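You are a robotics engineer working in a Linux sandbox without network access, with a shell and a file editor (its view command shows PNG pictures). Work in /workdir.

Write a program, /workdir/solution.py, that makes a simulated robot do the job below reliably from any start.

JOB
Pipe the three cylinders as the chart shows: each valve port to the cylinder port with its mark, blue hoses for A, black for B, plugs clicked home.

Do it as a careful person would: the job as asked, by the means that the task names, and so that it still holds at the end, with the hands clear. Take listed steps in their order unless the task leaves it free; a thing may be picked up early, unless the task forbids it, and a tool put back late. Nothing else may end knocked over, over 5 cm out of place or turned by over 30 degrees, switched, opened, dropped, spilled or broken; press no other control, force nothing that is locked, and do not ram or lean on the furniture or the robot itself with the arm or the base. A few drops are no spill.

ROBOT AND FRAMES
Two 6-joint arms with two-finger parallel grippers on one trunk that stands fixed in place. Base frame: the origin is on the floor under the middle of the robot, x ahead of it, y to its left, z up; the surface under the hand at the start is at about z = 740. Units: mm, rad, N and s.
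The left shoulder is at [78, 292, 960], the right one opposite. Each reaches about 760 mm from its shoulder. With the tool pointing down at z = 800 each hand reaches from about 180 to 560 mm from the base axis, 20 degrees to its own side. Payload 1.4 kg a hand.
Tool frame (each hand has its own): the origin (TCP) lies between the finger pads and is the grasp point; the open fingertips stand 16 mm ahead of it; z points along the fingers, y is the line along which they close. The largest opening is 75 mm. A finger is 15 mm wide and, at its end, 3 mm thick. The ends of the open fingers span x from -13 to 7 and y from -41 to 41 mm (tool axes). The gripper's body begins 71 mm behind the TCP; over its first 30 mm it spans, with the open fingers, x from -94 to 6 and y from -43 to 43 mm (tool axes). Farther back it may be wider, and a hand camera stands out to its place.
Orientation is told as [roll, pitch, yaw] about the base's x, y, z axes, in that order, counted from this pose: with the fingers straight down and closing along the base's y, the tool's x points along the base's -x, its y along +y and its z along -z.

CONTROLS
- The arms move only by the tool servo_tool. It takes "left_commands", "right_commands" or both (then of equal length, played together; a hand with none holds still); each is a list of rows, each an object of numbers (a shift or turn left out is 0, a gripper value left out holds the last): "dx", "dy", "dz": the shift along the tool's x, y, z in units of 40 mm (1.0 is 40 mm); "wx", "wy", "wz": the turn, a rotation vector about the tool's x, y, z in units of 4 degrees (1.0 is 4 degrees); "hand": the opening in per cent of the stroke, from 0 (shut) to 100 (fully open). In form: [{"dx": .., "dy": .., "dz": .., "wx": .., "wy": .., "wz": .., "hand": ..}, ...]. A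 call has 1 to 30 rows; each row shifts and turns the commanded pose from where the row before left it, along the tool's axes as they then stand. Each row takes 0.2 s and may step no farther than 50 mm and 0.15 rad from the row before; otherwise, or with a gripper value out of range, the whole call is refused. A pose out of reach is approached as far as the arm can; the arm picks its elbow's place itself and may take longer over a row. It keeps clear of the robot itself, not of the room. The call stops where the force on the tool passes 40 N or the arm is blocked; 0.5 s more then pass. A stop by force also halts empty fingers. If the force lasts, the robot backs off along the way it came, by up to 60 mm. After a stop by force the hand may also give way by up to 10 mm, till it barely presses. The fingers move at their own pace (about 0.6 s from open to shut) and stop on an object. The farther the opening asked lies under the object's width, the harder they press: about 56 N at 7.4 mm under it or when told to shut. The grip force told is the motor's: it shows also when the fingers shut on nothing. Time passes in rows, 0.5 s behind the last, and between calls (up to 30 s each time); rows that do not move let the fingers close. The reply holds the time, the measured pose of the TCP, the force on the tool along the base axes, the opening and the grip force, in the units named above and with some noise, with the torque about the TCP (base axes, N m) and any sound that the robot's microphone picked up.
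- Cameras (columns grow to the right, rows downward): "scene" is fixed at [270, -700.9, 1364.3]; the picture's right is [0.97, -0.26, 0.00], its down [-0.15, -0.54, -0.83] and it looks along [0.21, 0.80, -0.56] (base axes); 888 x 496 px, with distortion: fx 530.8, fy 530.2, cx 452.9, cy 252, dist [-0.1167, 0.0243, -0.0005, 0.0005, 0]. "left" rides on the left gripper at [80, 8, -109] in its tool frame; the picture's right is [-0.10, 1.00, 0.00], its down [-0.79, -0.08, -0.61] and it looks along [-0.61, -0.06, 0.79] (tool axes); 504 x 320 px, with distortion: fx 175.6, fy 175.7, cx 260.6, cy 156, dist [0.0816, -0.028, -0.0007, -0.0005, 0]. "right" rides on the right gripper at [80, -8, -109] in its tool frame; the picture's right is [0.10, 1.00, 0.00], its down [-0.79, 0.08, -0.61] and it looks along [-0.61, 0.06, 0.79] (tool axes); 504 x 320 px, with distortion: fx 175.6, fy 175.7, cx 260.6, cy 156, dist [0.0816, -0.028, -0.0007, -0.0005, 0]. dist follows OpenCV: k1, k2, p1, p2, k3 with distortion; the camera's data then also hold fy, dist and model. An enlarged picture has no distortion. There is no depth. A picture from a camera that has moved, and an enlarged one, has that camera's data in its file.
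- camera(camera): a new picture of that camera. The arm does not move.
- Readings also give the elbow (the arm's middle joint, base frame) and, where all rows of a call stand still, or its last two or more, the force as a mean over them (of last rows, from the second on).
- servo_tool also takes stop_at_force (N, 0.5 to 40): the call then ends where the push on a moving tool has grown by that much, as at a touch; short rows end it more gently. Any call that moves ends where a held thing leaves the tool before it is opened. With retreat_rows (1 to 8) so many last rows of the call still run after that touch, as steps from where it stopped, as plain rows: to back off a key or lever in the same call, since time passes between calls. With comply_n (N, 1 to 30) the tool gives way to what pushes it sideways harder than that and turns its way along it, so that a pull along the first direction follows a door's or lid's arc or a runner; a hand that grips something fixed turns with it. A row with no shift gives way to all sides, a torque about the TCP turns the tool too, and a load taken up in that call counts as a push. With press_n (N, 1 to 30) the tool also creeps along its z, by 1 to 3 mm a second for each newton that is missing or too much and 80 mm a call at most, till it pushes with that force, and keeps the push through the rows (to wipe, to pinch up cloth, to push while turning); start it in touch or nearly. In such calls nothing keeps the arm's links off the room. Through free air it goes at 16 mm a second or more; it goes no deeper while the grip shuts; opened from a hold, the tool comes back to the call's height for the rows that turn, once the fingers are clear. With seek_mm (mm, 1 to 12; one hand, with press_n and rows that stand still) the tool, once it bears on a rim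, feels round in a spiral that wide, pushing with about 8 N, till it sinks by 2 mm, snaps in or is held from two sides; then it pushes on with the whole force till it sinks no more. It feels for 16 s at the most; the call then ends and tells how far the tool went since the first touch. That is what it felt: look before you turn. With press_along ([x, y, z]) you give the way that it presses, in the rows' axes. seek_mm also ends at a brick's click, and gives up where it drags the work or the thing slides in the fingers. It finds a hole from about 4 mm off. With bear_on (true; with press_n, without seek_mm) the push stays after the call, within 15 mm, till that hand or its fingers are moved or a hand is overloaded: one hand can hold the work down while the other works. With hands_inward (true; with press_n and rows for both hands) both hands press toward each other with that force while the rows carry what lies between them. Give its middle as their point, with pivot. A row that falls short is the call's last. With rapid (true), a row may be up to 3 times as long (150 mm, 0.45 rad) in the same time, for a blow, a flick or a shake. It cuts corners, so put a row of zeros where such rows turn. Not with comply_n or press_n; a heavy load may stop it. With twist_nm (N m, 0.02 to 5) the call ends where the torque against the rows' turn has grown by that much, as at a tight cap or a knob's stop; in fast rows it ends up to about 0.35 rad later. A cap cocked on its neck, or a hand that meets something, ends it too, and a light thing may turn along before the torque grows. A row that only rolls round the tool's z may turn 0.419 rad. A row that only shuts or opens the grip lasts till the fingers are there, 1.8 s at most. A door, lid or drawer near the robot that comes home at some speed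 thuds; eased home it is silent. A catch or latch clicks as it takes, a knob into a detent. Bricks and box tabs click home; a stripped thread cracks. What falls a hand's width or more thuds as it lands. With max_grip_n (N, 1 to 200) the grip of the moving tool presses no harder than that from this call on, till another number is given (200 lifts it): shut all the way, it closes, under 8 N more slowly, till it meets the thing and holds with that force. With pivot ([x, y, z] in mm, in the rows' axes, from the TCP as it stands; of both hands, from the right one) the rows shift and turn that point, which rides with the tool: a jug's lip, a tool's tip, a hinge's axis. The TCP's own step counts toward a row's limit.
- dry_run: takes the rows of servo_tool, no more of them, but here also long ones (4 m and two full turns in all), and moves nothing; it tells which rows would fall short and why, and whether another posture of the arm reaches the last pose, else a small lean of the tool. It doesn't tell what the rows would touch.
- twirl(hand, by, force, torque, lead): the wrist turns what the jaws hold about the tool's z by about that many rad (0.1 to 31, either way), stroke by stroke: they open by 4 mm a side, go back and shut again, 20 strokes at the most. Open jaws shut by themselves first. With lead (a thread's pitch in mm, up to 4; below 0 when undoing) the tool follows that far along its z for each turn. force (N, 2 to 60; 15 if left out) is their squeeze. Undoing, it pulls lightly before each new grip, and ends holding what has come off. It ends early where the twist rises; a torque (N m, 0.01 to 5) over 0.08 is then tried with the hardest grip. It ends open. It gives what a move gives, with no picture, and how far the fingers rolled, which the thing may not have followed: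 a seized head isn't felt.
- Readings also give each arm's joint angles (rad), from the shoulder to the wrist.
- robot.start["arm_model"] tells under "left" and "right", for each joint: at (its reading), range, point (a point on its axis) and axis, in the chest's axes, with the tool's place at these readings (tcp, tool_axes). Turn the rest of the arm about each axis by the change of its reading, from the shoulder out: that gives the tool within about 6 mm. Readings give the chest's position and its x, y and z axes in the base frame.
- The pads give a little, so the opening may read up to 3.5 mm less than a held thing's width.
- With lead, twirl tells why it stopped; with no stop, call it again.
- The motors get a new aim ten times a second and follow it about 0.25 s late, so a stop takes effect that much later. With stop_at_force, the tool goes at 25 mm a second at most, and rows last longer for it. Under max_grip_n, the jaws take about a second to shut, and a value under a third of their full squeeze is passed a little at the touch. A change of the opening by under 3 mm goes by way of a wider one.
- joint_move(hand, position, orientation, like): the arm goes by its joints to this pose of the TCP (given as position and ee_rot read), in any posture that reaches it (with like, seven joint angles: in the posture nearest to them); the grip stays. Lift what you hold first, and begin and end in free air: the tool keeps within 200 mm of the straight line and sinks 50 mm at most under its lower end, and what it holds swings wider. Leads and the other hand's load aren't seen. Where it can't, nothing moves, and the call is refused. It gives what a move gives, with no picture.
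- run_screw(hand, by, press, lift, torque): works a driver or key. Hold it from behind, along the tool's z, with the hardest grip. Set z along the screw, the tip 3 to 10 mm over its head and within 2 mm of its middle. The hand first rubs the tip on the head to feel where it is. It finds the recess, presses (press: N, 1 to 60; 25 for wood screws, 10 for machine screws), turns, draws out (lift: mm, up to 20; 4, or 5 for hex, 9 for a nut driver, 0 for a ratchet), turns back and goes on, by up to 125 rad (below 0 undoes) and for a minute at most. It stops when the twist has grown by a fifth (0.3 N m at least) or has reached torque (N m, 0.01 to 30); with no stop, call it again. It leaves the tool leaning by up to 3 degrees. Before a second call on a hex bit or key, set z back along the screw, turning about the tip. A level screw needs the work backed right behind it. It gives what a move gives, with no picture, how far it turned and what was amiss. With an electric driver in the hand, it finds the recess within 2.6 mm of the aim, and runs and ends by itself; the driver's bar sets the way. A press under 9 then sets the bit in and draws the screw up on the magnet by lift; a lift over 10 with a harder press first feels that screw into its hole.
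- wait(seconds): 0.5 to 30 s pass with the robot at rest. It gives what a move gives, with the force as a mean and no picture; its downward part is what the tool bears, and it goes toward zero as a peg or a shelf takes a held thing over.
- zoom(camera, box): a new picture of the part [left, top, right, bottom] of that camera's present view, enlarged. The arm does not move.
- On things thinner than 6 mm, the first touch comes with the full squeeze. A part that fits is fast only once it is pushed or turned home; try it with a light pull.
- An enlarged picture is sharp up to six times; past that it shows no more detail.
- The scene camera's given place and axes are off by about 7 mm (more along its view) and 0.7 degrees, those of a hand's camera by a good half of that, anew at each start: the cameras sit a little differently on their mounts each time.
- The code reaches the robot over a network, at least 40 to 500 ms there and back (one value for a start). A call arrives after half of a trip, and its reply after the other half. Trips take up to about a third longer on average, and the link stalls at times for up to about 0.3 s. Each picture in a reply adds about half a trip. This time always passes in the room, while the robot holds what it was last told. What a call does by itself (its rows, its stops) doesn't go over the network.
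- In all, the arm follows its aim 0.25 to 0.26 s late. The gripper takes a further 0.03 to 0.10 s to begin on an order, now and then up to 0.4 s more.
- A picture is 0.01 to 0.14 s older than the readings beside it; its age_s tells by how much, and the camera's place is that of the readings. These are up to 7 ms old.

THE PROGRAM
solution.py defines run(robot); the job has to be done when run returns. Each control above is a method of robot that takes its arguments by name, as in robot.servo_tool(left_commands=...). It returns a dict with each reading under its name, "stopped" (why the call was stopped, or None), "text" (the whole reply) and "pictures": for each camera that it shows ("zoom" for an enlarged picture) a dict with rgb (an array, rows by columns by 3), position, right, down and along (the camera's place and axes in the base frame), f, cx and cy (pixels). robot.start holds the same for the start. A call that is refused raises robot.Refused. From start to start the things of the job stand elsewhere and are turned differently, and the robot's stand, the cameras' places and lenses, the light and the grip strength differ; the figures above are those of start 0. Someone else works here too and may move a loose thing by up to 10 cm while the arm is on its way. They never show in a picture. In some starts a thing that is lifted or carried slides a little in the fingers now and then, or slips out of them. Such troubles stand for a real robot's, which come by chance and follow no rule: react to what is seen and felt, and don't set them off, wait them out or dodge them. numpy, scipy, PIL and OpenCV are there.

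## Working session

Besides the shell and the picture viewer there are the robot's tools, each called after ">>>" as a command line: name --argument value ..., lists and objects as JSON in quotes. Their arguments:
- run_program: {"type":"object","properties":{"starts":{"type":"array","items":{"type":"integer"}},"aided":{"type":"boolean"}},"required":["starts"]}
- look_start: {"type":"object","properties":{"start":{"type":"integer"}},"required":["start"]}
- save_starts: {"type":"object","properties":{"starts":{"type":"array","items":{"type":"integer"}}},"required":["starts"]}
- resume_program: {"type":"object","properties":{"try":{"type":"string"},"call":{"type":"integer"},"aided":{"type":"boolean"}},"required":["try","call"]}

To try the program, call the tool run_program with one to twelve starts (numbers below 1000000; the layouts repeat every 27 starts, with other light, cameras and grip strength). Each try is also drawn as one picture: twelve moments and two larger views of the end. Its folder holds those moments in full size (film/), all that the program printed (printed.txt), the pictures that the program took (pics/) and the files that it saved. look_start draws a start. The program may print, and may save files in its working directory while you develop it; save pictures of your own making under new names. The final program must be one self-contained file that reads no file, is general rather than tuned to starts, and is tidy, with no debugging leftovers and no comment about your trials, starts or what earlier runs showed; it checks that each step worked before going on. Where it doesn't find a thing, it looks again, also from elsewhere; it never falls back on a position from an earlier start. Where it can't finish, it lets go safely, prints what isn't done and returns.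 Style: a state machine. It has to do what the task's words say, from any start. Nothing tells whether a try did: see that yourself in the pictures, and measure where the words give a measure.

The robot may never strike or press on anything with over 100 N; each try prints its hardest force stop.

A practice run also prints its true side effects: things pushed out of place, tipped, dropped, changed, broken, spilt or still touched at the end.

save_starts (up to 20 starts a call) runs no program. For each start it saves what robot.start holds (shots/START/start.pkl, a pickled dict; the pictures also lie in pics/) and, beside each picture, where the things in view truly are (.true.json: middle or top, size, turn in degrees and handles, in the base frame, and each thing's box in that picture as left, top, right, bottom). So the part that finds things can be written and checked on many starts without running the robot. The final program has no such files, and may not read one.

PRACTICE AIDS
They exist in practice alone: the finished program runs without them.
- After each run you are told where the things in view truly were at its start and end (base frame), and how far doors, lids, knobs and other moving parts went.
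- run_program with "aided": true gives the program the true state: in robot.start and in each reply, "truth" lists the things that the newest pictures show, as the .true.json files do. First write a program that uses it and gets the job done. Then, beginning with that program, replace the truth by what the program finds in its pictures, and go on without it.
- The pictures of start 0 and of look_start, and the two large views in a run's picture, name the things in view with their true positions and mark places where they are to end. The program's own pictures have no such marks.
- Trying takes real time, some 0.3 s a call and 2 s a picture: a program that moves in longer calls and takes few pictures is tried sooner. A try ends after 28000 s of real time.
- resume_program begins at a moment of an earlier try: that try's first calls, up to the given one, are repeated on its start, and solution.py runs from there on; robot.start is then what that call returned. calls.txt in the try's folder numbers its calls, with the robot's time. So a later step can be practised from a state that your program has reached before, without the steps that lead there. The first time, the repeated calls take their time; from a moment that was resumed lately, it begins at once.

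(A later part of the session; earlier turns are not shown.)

```bash
cd /workdir/dev && cat src/a_geom.py src/b_arm.py
```

```text
"""Pipes three cylinders to a valve block with six push-in hoses.

Places are given in the rig's frame: its origin lies on the table under the middle of the
valve block's face, x runs into the ports, y to the left and z up. Lengths are in mm.
"""
from dataclasses import dataclass, replace
from functools import lru_cache
from itertools import combinations, takewhile

import cv2
import numpy as np
from scipy.ndimage import map_coordinates
from scipy.spatial.transform import Rotation

X, Y, Z = np.eye(3)
TOOL_DOWN = np.diag([-1.0, 1.0, -1.0])


# ---------------------------------------------------------------- geometry

def rotation(vector):
    return cv2.Rodrigues(np.asarray(vector, float))[0]


def rotation_vector(matrix):
    return cv2.Rodrigues(np.ascontiguousarray(matrix))[0].ravel()


def frame(place=(0, 0, 0), axes=np.eye(3)):
    pose = np.eye(4)
    pose[:3, :3], pose[:3, 3] = axes, place
    return pose


def level_frame(place, heading):
    return frame(place, rotation(Z * heading))


def inverse(pose):
    return frame(-pose[:3, 3] @ pose[:3, :3], pose[:3, :3].T)


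def carried(pose, points):
    return np.asarray(points, float) @ pose[:3, :3].T + pose[:3, 3]


def shifted(pose, shift):
    return frame(pose[:3, 3] + shift, pose[:3, :3])


def twist_frame(twist, centre):
    """The motion that turns by twist[3:] about centre and shifts by twist[:3]."""
    turn = rotation(twist[3:])
    return frame(centre - turn @ centre + twist[:3], turn)


def twist_between(start, end):
    return np.r_[end[:3, 3] - start[:3, 3], rotation_vector(end[:3, :3] @ start[:3, :3].T)]


def unrolled(pose, like):
    """The pose, rolled about its x axis until it lies as much like the other as it can."""
    relative = pose[:3, :3].T @ like[:3, :3]
    return pose @ frame(axes=rotation(X * np.arctan2(relative[2, 1], relative[1, 1])))


def spread(shift, degrees):
    """The covariance of a twist with these standard deviations."""
    return np.diag(np.r_[np.ones(3) * shift, np.ones(3) * np.radians(degrees)] ** 2)


def unit(vectors):
    return vectors / (np.linalg.norm(vectors, axis=-1, keepdims=True) + 1e-12)


def grid(*axes):
    return np.stack(np.meshgrid(*axes), -1).reshape(-1, len(axes))


def distances_along(points):
    return np.r_[0, np.cumsum(np.linalg.norm(np.diff(points, axis=0), axis=1))]


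def wrapped(angle):
    return (angle + np.pi) % (2 * np.pi) - np.pi


def tool_axes(heading, tilt):
    """Fingers down, then tilted forward, then turned to the heading."""
    return rotation(Z * heading) @ rotation(-Y * tilt) @ TOOL_DOWN


class Trouble(Exception):
    """A step that cannot be carried out as things stand."""


# ---------------------------------------------------------------- arms

JOINTS = [0, 1, 3, 4, 5, 6]
STIFFNESS = np.array([80.0, 80.0, 80.0, 10.0, 10.0, 10.0])
FRICTION_LAG = np.radians([0.45, 1.05, 0.9, 0.85, 0.6, 0.6])
MAX_DROOP = np.radians([2.5, 2.5, 2.5, 7, 7, 3])
MAX_SHORTFALL = 32.0
READY_POSTURE = np.array([0.0, 0.6, 1.6, 0.5, np.pi / 2, 0.0])
JOINT_MARGIN = np.array([[0.1, 0.1, 0.7, 0.1, 0.15, 0.07], [0.1, 0.1, 0.25, 0.1, 0.15, 0.07]])
STROKE = 75.0
OFFSETS, SAG, MOUNT = slice(4, 10), slice(10, 16), slice(16, 22)


class Chain:
    """An arm's kinematics in the base frame, as its readings tell them."""

    def __init__(self, model, chest):
        self.zero = np.array(model['at'])[JOINTS]
        self.low, self.high = np.array(model['range'])[JOINTS].T
        self.points = np.array(model['point'])[JOINTS] + chest
        self.axes = unit(np.array(model['axis'])[JOINTS])
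        axes = Rotation.from_matrix(np.array(model['tool_axes']).T).as_matrix()
        self.tool = frame(np.array(model['tcp']) + chest, axes)
        self.ready = self.forward(READY_POSTURE)
        self.start_levers = self.jacobian(self.zero)[1][:3]

    def forward(self, joints):
        """The tool's pose, with each joint's axis and a point on it."""
        turn, shift, axes, points = np.eye(3), np.zeros(3), [], []
        for axis, point, angle in zip(self.axes, self.points, joints - self.zero):
            axes.append(turn @ axis)
            points.append(turn @ point + shift)
            turn = turn @ rotation(axis * angle)
            shift = points[-1] - turn @ point
        return frame(shift, turn) @ self.tool, np.array(axes), np.array(points)

    def jacobian(self, joints, point=None):
        pose, axes, points = self.forward(joints)
        point = pose[:3, 3] if point is None else point
        return pose, np.vstack([np.cross(axes, point - points).T, axes.T])

    def weight_torques(self, joints):
        """Roughly the torque (N m) that the arm's weight puts on each joint."""
        pose, axes, points = self.forward(joints)
        centres = np.array([(points[1] + points[2]) / 2, (points[2] + points[3]) / 2,
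                            (points[3] + points[4]) / 2, points[4], carried(pose, [-44, 0, -100])])
        borne = np.triu(np.ones((6, 6)))[:, 1:] * [1.2, 1.0, 0.45, 0.4, 0.7]
        levers = borne @ centres - borne.sum(1)[:, None] * points
        return (np.cross(levers, -Z) * axes).sum(1) * 9.81e-3

    def seed(self, goal):
        """Joint angles that face the goal, as a start for the inverse kinematics."""
        pose, axes, points = self.ready
        wrist, ready_wrist = (carried(p, [0, 0, -170]) - points[0] for p in (goal, pose))
        swing = np.arctan2(wrist[1], wrist[0]) - np.arctan2(ready_wrist[1], ready_wrist[0])
        roll = np.arctan2(goal[1, 1], goal[0, 1]) - np.arctan2(pose[1, 1], pose[0, 1]) - swing
        joints = READY_POSTURE.copy()
        joints[0] += wrapped(swing) * np.sign(axes[0, 2])
        joints[5] += wrapped(roll) * np.sign(axes[5, 2])
        return joints

    def backward(self, goal, joints):
        """The joint angles near the given ones that reach the goal, or None."""
        scale = np.array([1, 1, 1, 200, 200, 200.0])
        for _ in range(30):
            pose, jacobian = self.jacobian(joints)
            error, jacobian = twist_between(pose, goal) * scale, jacobian * scale[:, None]
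            if np.linalg.norm(error) < 0.02:
                return joints
            step = np.linalg.solve(jacobian.T @ jacobian + 25 * np.eye(6), jacobian.T @ error)
            joints = joints + step * min(1.0, 0.4 / np.abs(step).max())
        return None

    def allows(self, joints, margin):
        return np.all(np.array([joints - self.low, self.high - joints]) > margin)


class Arm:
    """One arm: where it truly is, by the calibration, and moves that allow for its soft joints."""

    def __init__(self, robot, side):
        self.robot, self.side, self.calibration = robot, side, Calibration()
        self.sign = 1 if side == 'left' else -1
        self.correction, self.sounds, self.towing, self.hindrance = np.eye(4), '', False, None
        self.chain = Chain(robot.start['arm_model'][side], np.array(robot.start['chest position']))
        self.read(robot.start)
        self.aim, self.aim_known = self.reading, False
        self.lag, self.droop = FRICTION_LAG.copy(), np.zeros(6)
        self.mount = inverse(self.reading) @ camera_pose(robot.start['pictures'][side])

    def read(self, reply):
        axes = Rotation.from_euler('xyz', reply[self.side + '_ee_rot']).as_matrix() @ TOOL_DOWN
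        self.reading = frame(reply[self.side + '_position'], axes)
        self.angles = reply[self.side + '_joint angles']
        self.joints = self.joints_at(self.reading)
        self.opening = reply[self.side + '_finger_gap']
        self.sounds += str(reply.get('heard', ''))

    def joints_at(self, reading):
        told = np.array(self.angles)[JOINTS]
        joints = self.chain.backward(reading, told)
        return told if joints is None else joints

    def true_joints(self, joints):
        values = self.calibration.values
        return joints + values[OFFSETS] + values[SAG] * self.chain.weight_torques(joints)

    def rig(self):
        """The rig's pose in the frame of this arm's kinematics, corrected by the last look from nearby."""
        values = self.calibration.values
        return level_frame(values[:3] + self.chain.start_levers @ values[OFFSETS], values[3]) @ self.correction

    def pose(self, joints=None):
        """The tool's true pose in the rig's frame."""
        joints = self.joints if joints is None else joints
        return inverse(self.rig()) @ self.chain.forward(self.true_joints(joints))[0]

    def true_mount(self):
        return twist_frame(self.calibration.values[MOUNT], np.zeros(3)) @ self.mount

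    def camera(self, joints=None):
        return self.pose(joints) @ self.true_mount()

    def solve(self, pose, near=None, margin=JOINT_MARGIN):
        """The joint readings at which the tool truly has this pose, or None if out of reach."""
        goal = self.rig() @ pose
        true = self.chain.backward(goal, self.chain.seed(goal) if near is None else near)
        if true is None:
            return None
        joints = 2 * true - self.true_joints(true)
        joints = joints + true - self.true_joints(joints)
        return joints if self.chain.allows(joints, margin) else None

    def play(self, aims, opening=None):
        """Sends the motors through these joint angles. False if the robot stopped on the way."""
        rows = []
        for joints in aims:
            pose = self.chain.forward(np.clip(joints, self.chain.low + 0.01, self.chain.high - 0.01))[0]
            shift = pose[:3, 3] - self.aim[:3, 3]
            turn = rotation_vector(self.aim[:3, :3].T @ pose[:3, :3])
            count = int(max(np.linalg.norm(shift) / 48, np.linalg.norm(turn) / 0.145)) + 1
            for k in range(count):
                axes = self.aim[:3, :3] @ rotation(turn * k / count)
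                values = np.r_[shift @ axes / 40, np.degrees(turn) / 4] / count
                rows.append(dict(zip(('dx', 'dy', 'dz', 'wx', 'wy', 'wz'), values.tolist())))
            self.aim = pose
        if opening is not None:
            rows[0]['hand'] = 100 * opening / STROKE
        return self.send(rows)

    def send(self, rows):
        for first in range(0, len(rows), 30):
            reply = self.robot.servo_tool(**{self.side + '_commands': rows[first:first + 30]})
            self.read(reply)
            if reply['stopped'] or 'out of reach' in reply['text']:
                self.aim, self.aim_known, self.hindrance = self.reading, False, reply['stopped'] or 'out of reach'
                return False
        return True

    def take_up_aim(self):
        """In free air: makes the commanded pose a known one again, as after a stop."""
        if not self.aim_known:
            aim = self.reading
            turn = Rotation.from_matrix(aim[:3, :3] @ TOOL_DOWN).as_euler('xyz')
            self.read(self.robot.joint_move(hand=self.side, position=aim[:3, 3].tolist(),
                                            orientation=turn.tolist(), like=list(self.angles)))
            self.aim, self.aim_known = aim, True

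    def path(self, poses, step):
        """Joint angles along straight legs through the poses, slowing down at the end."""
        path = [self.joints]
        for goal in poses:
            first, last = path[-1], self.solve(goal, margin=0.03)
            if last is None:
                raise Trouble(f'a place is out of the {self.side} arm\'s reach')
            start = self.pose(first)
            twist = twist_between(start, goal)
            count = int(max(np.linalg.norm(twist[:3]) / step, np.linalg.norm(twist[3:]) / 0.12,
                            np.abs(last - first).max() / 0.14)) + 1
            shares = np.arange(1, count + 1) / count
            if goal is poses[-1] and np.linalg.norm(twist[:3]) / count > 10:
                shares = np.r_[shares[:-1], 1 - 0.45 / count, 1 - 0.15 / count, 1]
            leg = [first]
            for share in shares[:-1]:
                between = twist_frame(twist * share, start[:3, 3]) @ start
                leg.append(self.solve(between, leg[-1], margin=0.03))
                if leg[-1] is None:
                    break
            if leg[-1] is None or np.abs(leg[-1] - last).max() > 0.4:
                leg = [first] + [first + (last - first) * share for share in shares[:-1]]
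            path += leg[1:] + [last]

    def move(self, *poses, step=35.0, opening=None, learn=True):
        """Goes through the poses, each joint led by as much as friction holds it back. With a hose
        in tow it goes a short way at a time. False if the arm is held back, or stopped for more than trailing."""
        path = self.path(poses, min(step, 18) if self.towing else step)
        earlier = path[np.maximum(np.arange(1, len(path)) - 2, 0)]
        steps = np.diff(path, axis=0)
        ways = np.clip((steps + 0.3 * (path[1:] - earlier)) / np.radians(0.1), -1, 1)
        ways = np.vstack([0.8 * ways[0], ways, ways[-1]])
        path = np.vstack([path, path[-1]])
        for part in np.array_split(np.arange(len(path)), max(len(path) // 4, 1) if self.towing and step > 10 else 1):
            played = self.play(path[part] + self.droop + self.lag * ways[part], opening)
            if not played and 'blocked;' not in self.hindrance:
                return False
            if np.linalg.norm((self.pose() - self.pose(path[part[-1]]))[:3, 3]) > MAX_SHORTFALL:
                self.ease()
                self.hindrance = 'held back'
                return False
        if learn and self.aim_known:
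            way = ways[-1] * (np.abs(ways[-1]) == 1)
            miss = (path[-1] - self.joints) * np.abs(way)
            self.droop = np.clip(self.droop + 0.6 * miss, -MAX_DROOP, MAX_DROOP)
            self.lag = np.clip(self.lag + 0.17 * np.clip(miss, -0.015, 0.015) * way, 0.5 * FRICTION_LAG, 1.7 * FRICTION_LAG)
        return True

    def push(self, pose, direction, forces, opening=None):
        """Holds the pose while it pushes along the direction with each of the forces (N) in turn."""
        joints = self.solve(pose, self.joints, margin=0.0)
        if joints is None:
            raise Trouble(f'the {self.side} arm is at a joint limit')
        jacobian = self.chain.jacobian(joints)[1]
        torques = jacobian[:3].T @ (self.rig()[:3, :3] @ direction) / 1000
        ways = np.clip(np.linalg.solve(jacobian, np.r_[direction, 0, 0, 0]) / 5e-4, -1, 1)
        return self.play([joints + self.droop + self.lag * ways * np.sign(force) + torques * force / STIFFNESS
                          for force in forces], opening)

    def ease(self):
        """Lets the joints rest where they are."""
        self.droop = np.clip(self.droop, -FRICTION_LAG / 2, FRICTION_LAG / 2)
        self.play([self.joints + self.droop])

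    def set_fingers(self, opening):
        self.send([{'hand': 100 * opening / STROKE}, {'dx': 0.0}])
```

```bash
cd /workdir/dev && sed -n 1,420p src/g_job.py
```

```text
# ---------------------------------------------------------------- the job

STEM = STEM_TIP - HEX_END
STAND_OFF = 18.0
FOREMOST_HOLD = 1.0
SURE_PLUG = 0.8
MAX_PROTRUSION = 1.7
MAX_TROUBLES = 14
MAX_MOVES = 30
SURVEY_TILES = {STROKE: ((0, 0, 176, 112), (164, 0, 340, 112), (328, 0, 504, 112), (172, 84, 348, 196)),
                0: ((60, 84, 250, 205), (270, 84, 460, 205))}
SURVEY_PLACES = ((-225, 20, 275), (-205, 200, 245), (-205, -200, 245), (-170, 90, 200), (-170, -90, 200))
CALIBRATION_VIEWS = (((-90, 280, 150), 0, 30, (0, 272, 50)), ((-130, 300, 160), 55, 25, (0, 344, 50)),
                     ((-150, 80, 170), -65, 30, (0, 0, 60)), ((-60, 50, 130), 0, 30, (0, 50, 60)))
MAX_TRIES = 7


def name(port):
    return ' '.join(port)


class Piping:
    """A state machine: each state does one step, checks it and returns the next state."""

    def __init__(self, robot):
        self.robot, self.random = robot, np.random.default_rng(0)
        self.arms = [Arm(robot, side) for side in ('right', 'left')]
        self.arm = self.arms[1]
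        self.plugged, self.unseated, self.reseated, self.tugged = set(), set(), [], False
        self.plugs, self.familiar, self.hoses, self.misses, self.tables = [], [], [], [], []
        self.planner, self.move, self.overview, self.held, self.home, self.tries = None, None, None, None, None, 0
        self.offset, self.fumbles, self.troubles = np.zeros(3), 0, 0

    def run(self):
        state = self.calibrate
        while state is not None:
            try:
                state = state()
            except (Trouble, self.robot.Refused) as trouble:
                print(f'{state.__name__}: {trouble}')
                self.troubles += 1
                state = self.recover if self.troubles < MAX_TROUBLES + 5 else None
            if state in (self.calibrate, self.survey) and (self.troubles >= MAX_TROUBLES or len(self.misses) >= MAX_MOVES):
                state = None
        self.finish()

    # ---- moves

    def anchored(self, pose):
        """The pose, drawn in as far as a held plug's hose needs if its other end is plugged."""
        if self.held is None or other_port(self.move.port) not in self.plugged:
            return pose
        way = carried(pose @ self.held, -X * BOOT_END) - carried(home_pose(other_port(self.move.port)), -X * BOOT_END)
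        return shifted(pose, -unit(way) * max(np.linalg.norm(way) - HOSE_REACH, 0))

    def travel(self, goal, opening=None):
        """Takes the working arm to the goal, by way of higher places if the straight way is not clear."""
        arm, room = self.arm, Room(self.plugged)
        arm.take_up_aim()
        arm.correction = np.eye(4)
        start, width = arm.pose(), max(arm.opening, opening or 0)
        margin = min(15, room.clearance(arm, start, width), room.clearance(arm, goal, width)) - 2
        first, last = (self.anchored(frame((min(pose[0, 3], -120), pose[1, 3], max(pose[2, 3], 150)), pose[:3, :3]))
                       for pose in (start, goal))
        drawn_in = shifted(start, [-25, 40 * arm.sign, 60])
        for detour in ([], [last], [first], [first, last], [shifted(start, 50 * Z), shifted(goal, 50 * Z)], [drawn_in]):
            if all(arm.solve(pose, margin=0.05) is not None for pose in detour):
                passed = [arm.pose(joints) for joints in arm.path([*detour, goal], 15)]
                if all(room.clearance(arm, pose, width) > margin
                       and pose[2, 3] > min(start[2, 3], goal[2, 3]) - 15 for pose in passed):
                    return self.go(*detour, goal, opening=opening)
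        raise Trouble(f'the {arm.side} arm has no clear way')

    def go(self, *poses, **manner):
        if not self.arm.move(*poses, **manner):
            self.tugged |= self.arm.towing and self.arm.opening > 2 and bool(self.plugged)
            raise Trouble(f'the {self.arm.side} arm did not get there: {self.arm.hindrance}')

    def steer(self, goal, point, tolerance, step):
        """Moves until a point of the tool is on the line along which it has to go on."""
        for _ in range(5):
            self.go(goal, step=step)
            miss = carried(self.arm.pose(), point) - carried(goal, point)
            if np.linalg.norm(miss * ([0.3, 1, 1] if self.held is not None else [1, 1, 0.3])) < tolerance:
                break

    def close_on(self, grasp, depth=2):
        """From above the thing: goes down until the fingertips touch the table, and shuts them."""
        arm = self.arm
        self.steer(grasp.pose(22), np.zeros(3), 1.2, step=20)
        arm.move(grasp.pose(-depth), step=9, learn=False)
        arm.push(grasp.pose(grasp.rise(16) - grasp.rise(grasp.opening()) - depth), -Z, [2] * 4, opening=0)

    def let_go(self, retreat):
        self.arm.ease()
        self.arm.set_fingers(26)
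        self.held, self.arm.towing, self.fumbles = None, False, 0
        self.arm.move(retreat, step=18, learn=False)

    def check_grip(self):
        if self.arm.opening < 12:
            raise Trouble('the plug slipped from the fingers')

    def park(self):
        arm = self.arm
        self.travel(inverse(arm.rig()) @ frame((240, arm.sign * 420, 990), tool_axes(0, 0.25)), STROKE)

    def switch_to(self, arm):
        """Parks the working arm and goes on with this one, whose aim a stop of the other may have reset."""
        if arm is not self.arm:
            self.park()
            self.arm, arm.aim_known = arm, False

    def look_at_rig(self, pose, point):
        self.travel(pose, STROKE)
        pictures = [Picture(self.arm), close_up(self.arm, point, 3)]
        return locate(self.arm, pictures, rig_edges(self.plugged), self.random)

    def examine(self, plug, rounds):
        """The plug as a close-up shows it; None if there is none, or only one that is home in its port."""
        plug, eye = examine(self.arm, plug, self.random, rounds), self.arm.camera()[:3, 3]
        if plug is not None and abs(plug.heading) < 0.3:
            sight = unit(plug.pose()[:3, 3] - eye)
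            if any(np.linalg.norm(np.cross(sight, home_pose(port)[:3, 3] - eye)) < 10 for port in self.plugged):
                return None
        return plug

    # ---- states

    def calibrate(self):
        """Each arm finds its own fingers, then the rig, and looks at it from several sides."""
        for arm, other in (self.arms, self.arms[::-1]):
            if len(arm.calibration.views) >= 3:
                continue
            self.switch_to(arm)
            if not arm.calibration.views:
                find_fingers(arm, Picture(arm), self.random)
                if other.calibration.views:
                    arm.calibration.expect(slice(0, 4), other.calibration.values[:4], [10, 10, 6, 0.02])
            mirror = np.array([1, arm.sign, 1])
            poses = [frame(mirror * place, tool_axes(0, 0.4)) for place in (
                (-110, 90, 230), (-150, 60, 220), (-120, 200, 220), (-130, -40, 230), (-70, 130, 230))]
            if not any(arm.solve(pose) is not None and self.look_at_rig(pose, [0, pose[1, 3], 60]) for pose in poses):
                raise Trouble('the rig is not in sight')
            for place, heading, tilt, point in CALIBRATION_VIEWS:
                pose = frame(mirror * place, tool_axes(np.radians(heading * arm.sign), np.radians(tilt)))
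                if arm.solve(pose) is not None:
                    self.look_at_rig(pose, mirror * point)
            if len(arm.calibration.views) < 3:
                raise Trouble('the rig was made out in too few views')
        return self.survey

    def survey(self):
        """Maps the table, from another place each time, until there is a move to make."""
        if len(self.plugged) == len(PORTS) or self.tugged:
            return self.inspect
        if len(self.tables) == len(SURVEY_PLACES):
            raise Trouble('no plug can be taken')
        place = np.array(SURVEY_PLACES[len(self.tables)]) * [1, self.arm.sign, 1]
        for arm, tilt in ((arm, tilt) for arm in sorted(self.arms, key=lambda arm: arm is not self.arm)
                          for tilt in (0.12, 0.2, 0.3)):
            pose = frame(place, tool_axes(0.1 * arm.sign, tilt))
            if arm.solve(pose) is not None and (abs(place[1]) < 50 or arm.sign * place[1] > 0):
                break
        else:
            raise Trouble('no arm reaches the place to look from')
        self.switch_to(arm)
        self.travel(pose, STROKE)
        pictures = [Picture(arm)] + [Picture(arm, box) for box in SURVEY_TILES[STROKE]]
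        locate(arm, pictures, rig_edges(self.plugged), self.random)
        arm.set_fingers(0)
        pictures += [Picture(arm, box) for box in SURVEY_TILES[0]]
        if not self.tables:
            self.familiar, self.plugs = self.plugs, []
        self.tables.append(
            TableMap([(picture, arm.camera(picture.joints)) for picture in pictures[::-1]], (-330, -560), (20, 560)))
        return self.count

    def unseen(self, colour):
        """How many loose plugs of this colour have not been found."""
        return (sum(colour_of(port) == colour for port in PORTS if port not in self.plugged)
                - sum(plug.colour == colour for plug in self.plugs))

    def count(self):
        """Finds the loose plugs on the newest map; takes a closer look at what only may be one."""
        arm, table, looks = self.arm, self.tables[-1], 0
        fitted = [Plug(colour_of(port), table.spot(home_pose(port)[:3, 3]), 0) for port in self.plugged]
        for plug in sorted(table.plugs('blue', self.random) + table.plugs('black', self.random),
                           key=lambda plug: -plug.score):
            if self.unseen(plug.colour) > 0 and plug.score > 0.4 and looks < 10 and stands_apart(plug, self.plugs + fitted):
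                known = next((old for old in self.familiar if likeness(old, plug) > 0.98), None)
                if known is not None:
                    plug = replace(plug, height=known.height, dip=known.dip)
                elif plug.score < SURE_PLUG:
                    looks += 1
                    view, spine = View(arm), carried(inverse(arm.camera()) @ plug.pose(), np.outer((-22, 0, 27), X))
                    if not view.shows(view.pixels(spine), 0).all():
                        arm.set_fingers(STROKE * (arm.opening < STROKE / 2))
                    plug = self.examine(plug, rounds=1)
                if plug is not None and stands_apart(plug, self.plugs):
                    self.plugs.append(plug)
        return self.plan

    def plan(self):
        """Works out which ends belong together and chooses the next move."""
        hoses, loops = [], find_loops(self.tables[0], self.plugged)
        for colour in COLOURS.values():
            ends = [plug for plug in self.plugs if plug.colour == colour] + [
                port for port in self.plugged if colour_of(port) == colour and other_port(port) not in self.plugged]
            hoses += find_hoses(self.tables, colour, ends, self.unseen(colour), self.hoses, loops)
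        self.planner = Planner(self.arms, self.plugged, self.tables[0], self.plugs, hoses, loops, self.misses)
        self.move = self.planner.choose(may_drag=len(self.tables) > 1)
        if self.move is None:
            return self.survey
        self.hoses, self.tables = remembered(hoses, self.hoses), []
        self.misses.append(self.move.grasp)
        self.switch_to(self.move.grasp.arm)
        self.travel(self.move.grasp.pose(HOVER), self.move.grasp.opening())
        self.overview = Picture(self.arm)
        locate(self.arm, [self.overview], rig_edges(self.plugged), self.random, least=130)
        return self.pick if self.move.port else self.drag

    def drag(self):
        """Takes a hose, and lifts it until its plug comes to lie where it can be taken."""
        arm, piece = self.arm, self.move.grasp.plug
        table = TableMap([(self.overview, arm.camera(self.overview.joints))], (-330, -560), (20, 560))
        grasp = replace(self.move.grasp, plug=table.centred(piece))
        if not grasp.fits(self.planner.room):
            grasp = self.planner.grasp(grasp.plug, arm, not grasp.forward(), ANY_TILT)
            if grasp is None:
                raise Trouble('there is no room to take the hose')
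            self.go(grasp.pose(HOVER), opening=grasp.opening())
        self.close_on(grasp, depth=4)
        if arm.opening > 6.5:
            raise Trouble(f'the fingers shut to {arm.opening:.0f} mm, not on one hose')
        top, down = map(self.move.grasp.carrying, (self.move.landing, self.move.spot))
        arm.towing = True
        arm.move(grasp.pose(45), top, learn=False)
        arm.move(down, learn=False)
        self.let_go(shifted(down, HOVER * Z))
        return self.survey

    def pick(self):
        """Looks at the plug from close by, takes it and lifts it."""
        arm, grasp = self.arm, self.move.grasp
        plug = self.examine(grasp.plug, rounds=4)
        if plug is None:
            raise Trouble('the plug is not where it was seen')
        grasp = replace(grasp, plug=plug)
        if not grasp.fits(self.planner.room):
            grasp = self.planner.grasp(plug, arm, not grasp.forward(), (grasp.tilt,))
        if grasp is None:
            raise Trouble('there is no room to take the plug')
        if (grasp.swing, grasp.lean) != (self.move.grasp.swing, self.move.grasp.lean):
            arm.move(grasp.pose(HOVER), opening=grasp.opening())
        self.close_on(grasp)
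        if not 13 < arm.opening < 18.2:
            raise Trouble(f'the fingers shut to {arm.opening:.0f} mm, not on the plug alone')
        self.held, arm.towing = grasp.held(), True
        self.go(self.anchored(grasp.pose(HOVER)))
        self.check_grip()
        return self.lay_down if self.move.spot else self.hoist if self.move.landing else self.align

    def hoist(self):
        """Lifts the plug until its hose hangs free of all that lay over it, then lays the hose back on top.
        The far plug comes down slowly, so that the table stops its swing near the middle."""
        arm, landing = self.arm, self.move.landing
        rise, arc = hoisting(self.move.grasp, landing)
        self.hoses = [hose for hose in self.hoses if self.move.grasp.plug not in hose.ends]
        self.go(*rise, learn=False)
        arm.towing = False
        self.go(arc[0], step=2.2, learn=False)
        self.go(*arc[1:], step=16, learn=False)
        self.check_grip()
        self.hoses.append(Hose((self.move.grasp.plug, landing), None, NO_LINK))
        arm.towing = True
        return self.align

    def lay_down(self):
        """Lays the held plug on the chosen spot, to be taken anew."""
        spot = self.move.grasp.at(self.move.spot)
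        self.travel(self.anchored(spot.pose(50)))
        self.arm.move(spot.pose(2), step=18, learn=False)
        self.let_go(shifted(self.arm.pose(), HOVER * Z))
        self.relink(self.move.spot)
        return self.survey

    def relink(self, end):
        """Notes where the plug that was taken is now."""
        for hose in self.hoses:
            hose.ends = tuple(end if old is self.move.grasp.plug else old for old in hose.ends)

    def sight(self, learn=True):
        """Sees how the held plug sits in the fingers, and where the hand is before the rig."""
        arm = self.arm
        self.check_grip()
        close = close_up(arm, carried(arm.pose() @ self.held, 5 * X), 5.5)
        hidden, close.hidden = close.hidden, np.zeros_like(close.hidden)
        for doubt in (spread([4.5, 0.8, 3], [3, 8, 2]), spread([6, 1, 4], [3, 15, 3])):
            held, agreement = fit_plug(close, arm.true_mount(), self.move.grasp.plug.colour, self.held, doubt, self.random)
            if agreement > PLUG_AGREEMENT:
                break
        else:
            raise Trouble('the plug is not made out in the fingers')
        self.held, close.hidden = unrolled(held, self.held), hidden
        pictures = [Picture(arm), close_up(arm, PORTS[self.move.port], 2.2), close]
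        for picture in pictures:
            picture.hide(carried(inverse(arm.true_mount()) @ self.held, grid((-45, 16), (-10, 10), (-10, 10))))
        return locate(arm, pictures, rig_edges(self.plugged), self.random, learn)

    def aim(self):
        """Chooses how the held plug is to lie in its port."""
        self.home = insertion(self.arm, self.move.port, self.held, Room(self.plugged))
        if self.home is None or inverse(self.held)[0, 3] > FOREMOST_HOLD:
            raise Trouble(f'the plug sits too badly in the fingers for {name(self.move.port)}')

    def tool_at(self, depth):
        """The tool's pose with the stem so deep in the port."""
        return self.home @ frame(X * (depth - STEM)) @ inverse(self.held)

    def tip(self):
        """Where the stem's tip is, from the mouth of the port."""
        return carried(self.arm.pose() @ self.held, X * STEM_TIP) - PORTS[self.move.port]

    def align(self):
        """Brings the plug before its port, and sees exactly how both lie."""
        self.aim()
        self.travel(self.anchored(shifted(self.tool_at(-STAND_OFF), [-35, 0, 35])))
        for gap in (STAND_OFF, STAND_OFF + 20):
            self.steer(self.tool_at(-gap), np.zeros(3), 5, step=15)
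            if self.sight():
                self.aim()
                self.tries, self.offset = 0, 0.6 * Z
                return self.enter
        raise Trouble('the rig is not made out from before the port')

    def enter(self):
        """Slides the stem into the bore, and looks whether it is in. If it has met the rim instead,
        the next aim allows for how far off it was."""
        arm, correction = self.arm, self.arm.correction
        arm.sounds = ''
        self.steer(shifted(self.tool_at(-4), self.offset), carried(self.held, X * STEM_TIP), 0.8, step=7)
        arm.move(shifted(self.tool_at(9), self.offset), step=3.5, learn=False)
        arm.push(shifted(self.tool_at(11), self.offset), X, (2, 4, 5, 5))
        seen, tip = self.sight(learn=False), self.tip()
        arm.correction = correction
        if 'snap' in arm.sounds or seen and tip[0] > 4 and np.linalg.norm(tip[1:]) < 2.5:
            return self.press
        miss = seen * tip + self.random.normal(0, 0.3 * self.tries, 3)
        self.offset = np.clip(self.offset - 0.55 * miss, -9, 9) * [0, 1, 1]
        return self.back_out

    def back_out(self):
        self.arm.move(shifted(self.arm.pose(), -X * (max(self.tip()[0], 0) + 14)), step=7, learn=False)
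        self.arm.take_up_aim()
        self.tries += 1
        if self.tries >= MAX_TRIES:
            raise Trouble(f'the plug does not go into {name(self.move.port)}')
        self.aim()
        return self.enter

    def press(self):
        """Pushes the plug, harder each time, until it is heard to snap home."""
        arm = self.arm
        for force in (24, 28):
            arm.push(shifted(self.tool_at(STEM + 2), self.offset / 2), X, [*np.arange(8, force + 1, 2), force])
            arm.push(arm.pose(), X, (8, 2))
            if 'snap' in arm.sounds:
                return self.release
        self.tries += 2
        return self.back_out

    def release(self):
        self.plugged.add(self.move.port)
        self.relink(self.move.port)
        self.let_go(shifted(self.arm.pose(), [-12, 0, 60]))
        return self.confirm

    def confirm(self):
        """Sees that the plug has stayed in its port."""
        if np.isinf(protrusion(self.arm, self.move.port, self.random)):
            self.plugged.remove(self.move.port)
            raise Trouble(f'the plug has come out of {name(self.move.port)}')
        self.misses, self.troubles = [], 0
        return self.survey

    def inspect(self):
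        """Looks at every port once more, in case a later move has drawn a plug out."""
        for arm in sorted(self.arms, key=lambda arm: arm is not self.arm):
            self.switch_to(arm)
            for across in arm.sign * np.array([70, 270]):
                pose = frame((-110, across, 215), tool_axes(0, TILT))
                if arm.solve(pose) is not None and self.look_at_rig(pose, [0, across, 60]):
                    for port in sorted(port for port in self.plugged if abs(PORTS[port][1] - across) < 80):
                        gap = protrusion(arm, port, self.random)
                        self.unseated.discard(port)
                        if np.isinf(gap):
                            self.plugged.remove(port)
                            return self.survey
                        if gap > MAX_PROTRUSION:
                            self.unseated.add(port)
                        if gap > MAX_PROTRUSION and self.reseated.count(port) < 3:
                            self.move = Move(Grasp(arm, Plug(colour_of(port), PORTS[port][:2] - [HEX_END + gap, 0], 0)), port)
                            return self.reseat
        self.tugged = False
        return None if len(self.plugged) == len(PORTS) else self.survey

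    def reseat(self):
        """Takes a plug that has been drawn partly out of its port, and pushes it home again."""
        arm, grasp = self.arm, self.move.grasp
        self.reseated.append(self.move.port)
        pose = shifted(grasp.pose(), Z * (PORTS[self.move.port][2] - PLUG_HEIGHT))
        self.travel(shifted(pose, [-10, 0, 45]), 26)
        locate(arm, [Picture(arm), close_up(arm, PORTS[self.move.port], 2.2)], rig_edges(self.plugged), self.random)
        self.steer(shifted(pose, 25 * Z), np.zeros(3), 1.2, step=10)
        self.steer(pose, np.zeros(3), 1.2, step=7)
        arm.set_fingers(0)
        if 13 < arm.opening < 18.2:
            arm.push(shifted(pose, X * (PORTS[self.move.port][0] - HEX_END + 2 - grasp.plug.place[0])), X, [*range(2, 25, 2), 24])
            arm.push(arm.pose(), X, (8, 2))
```

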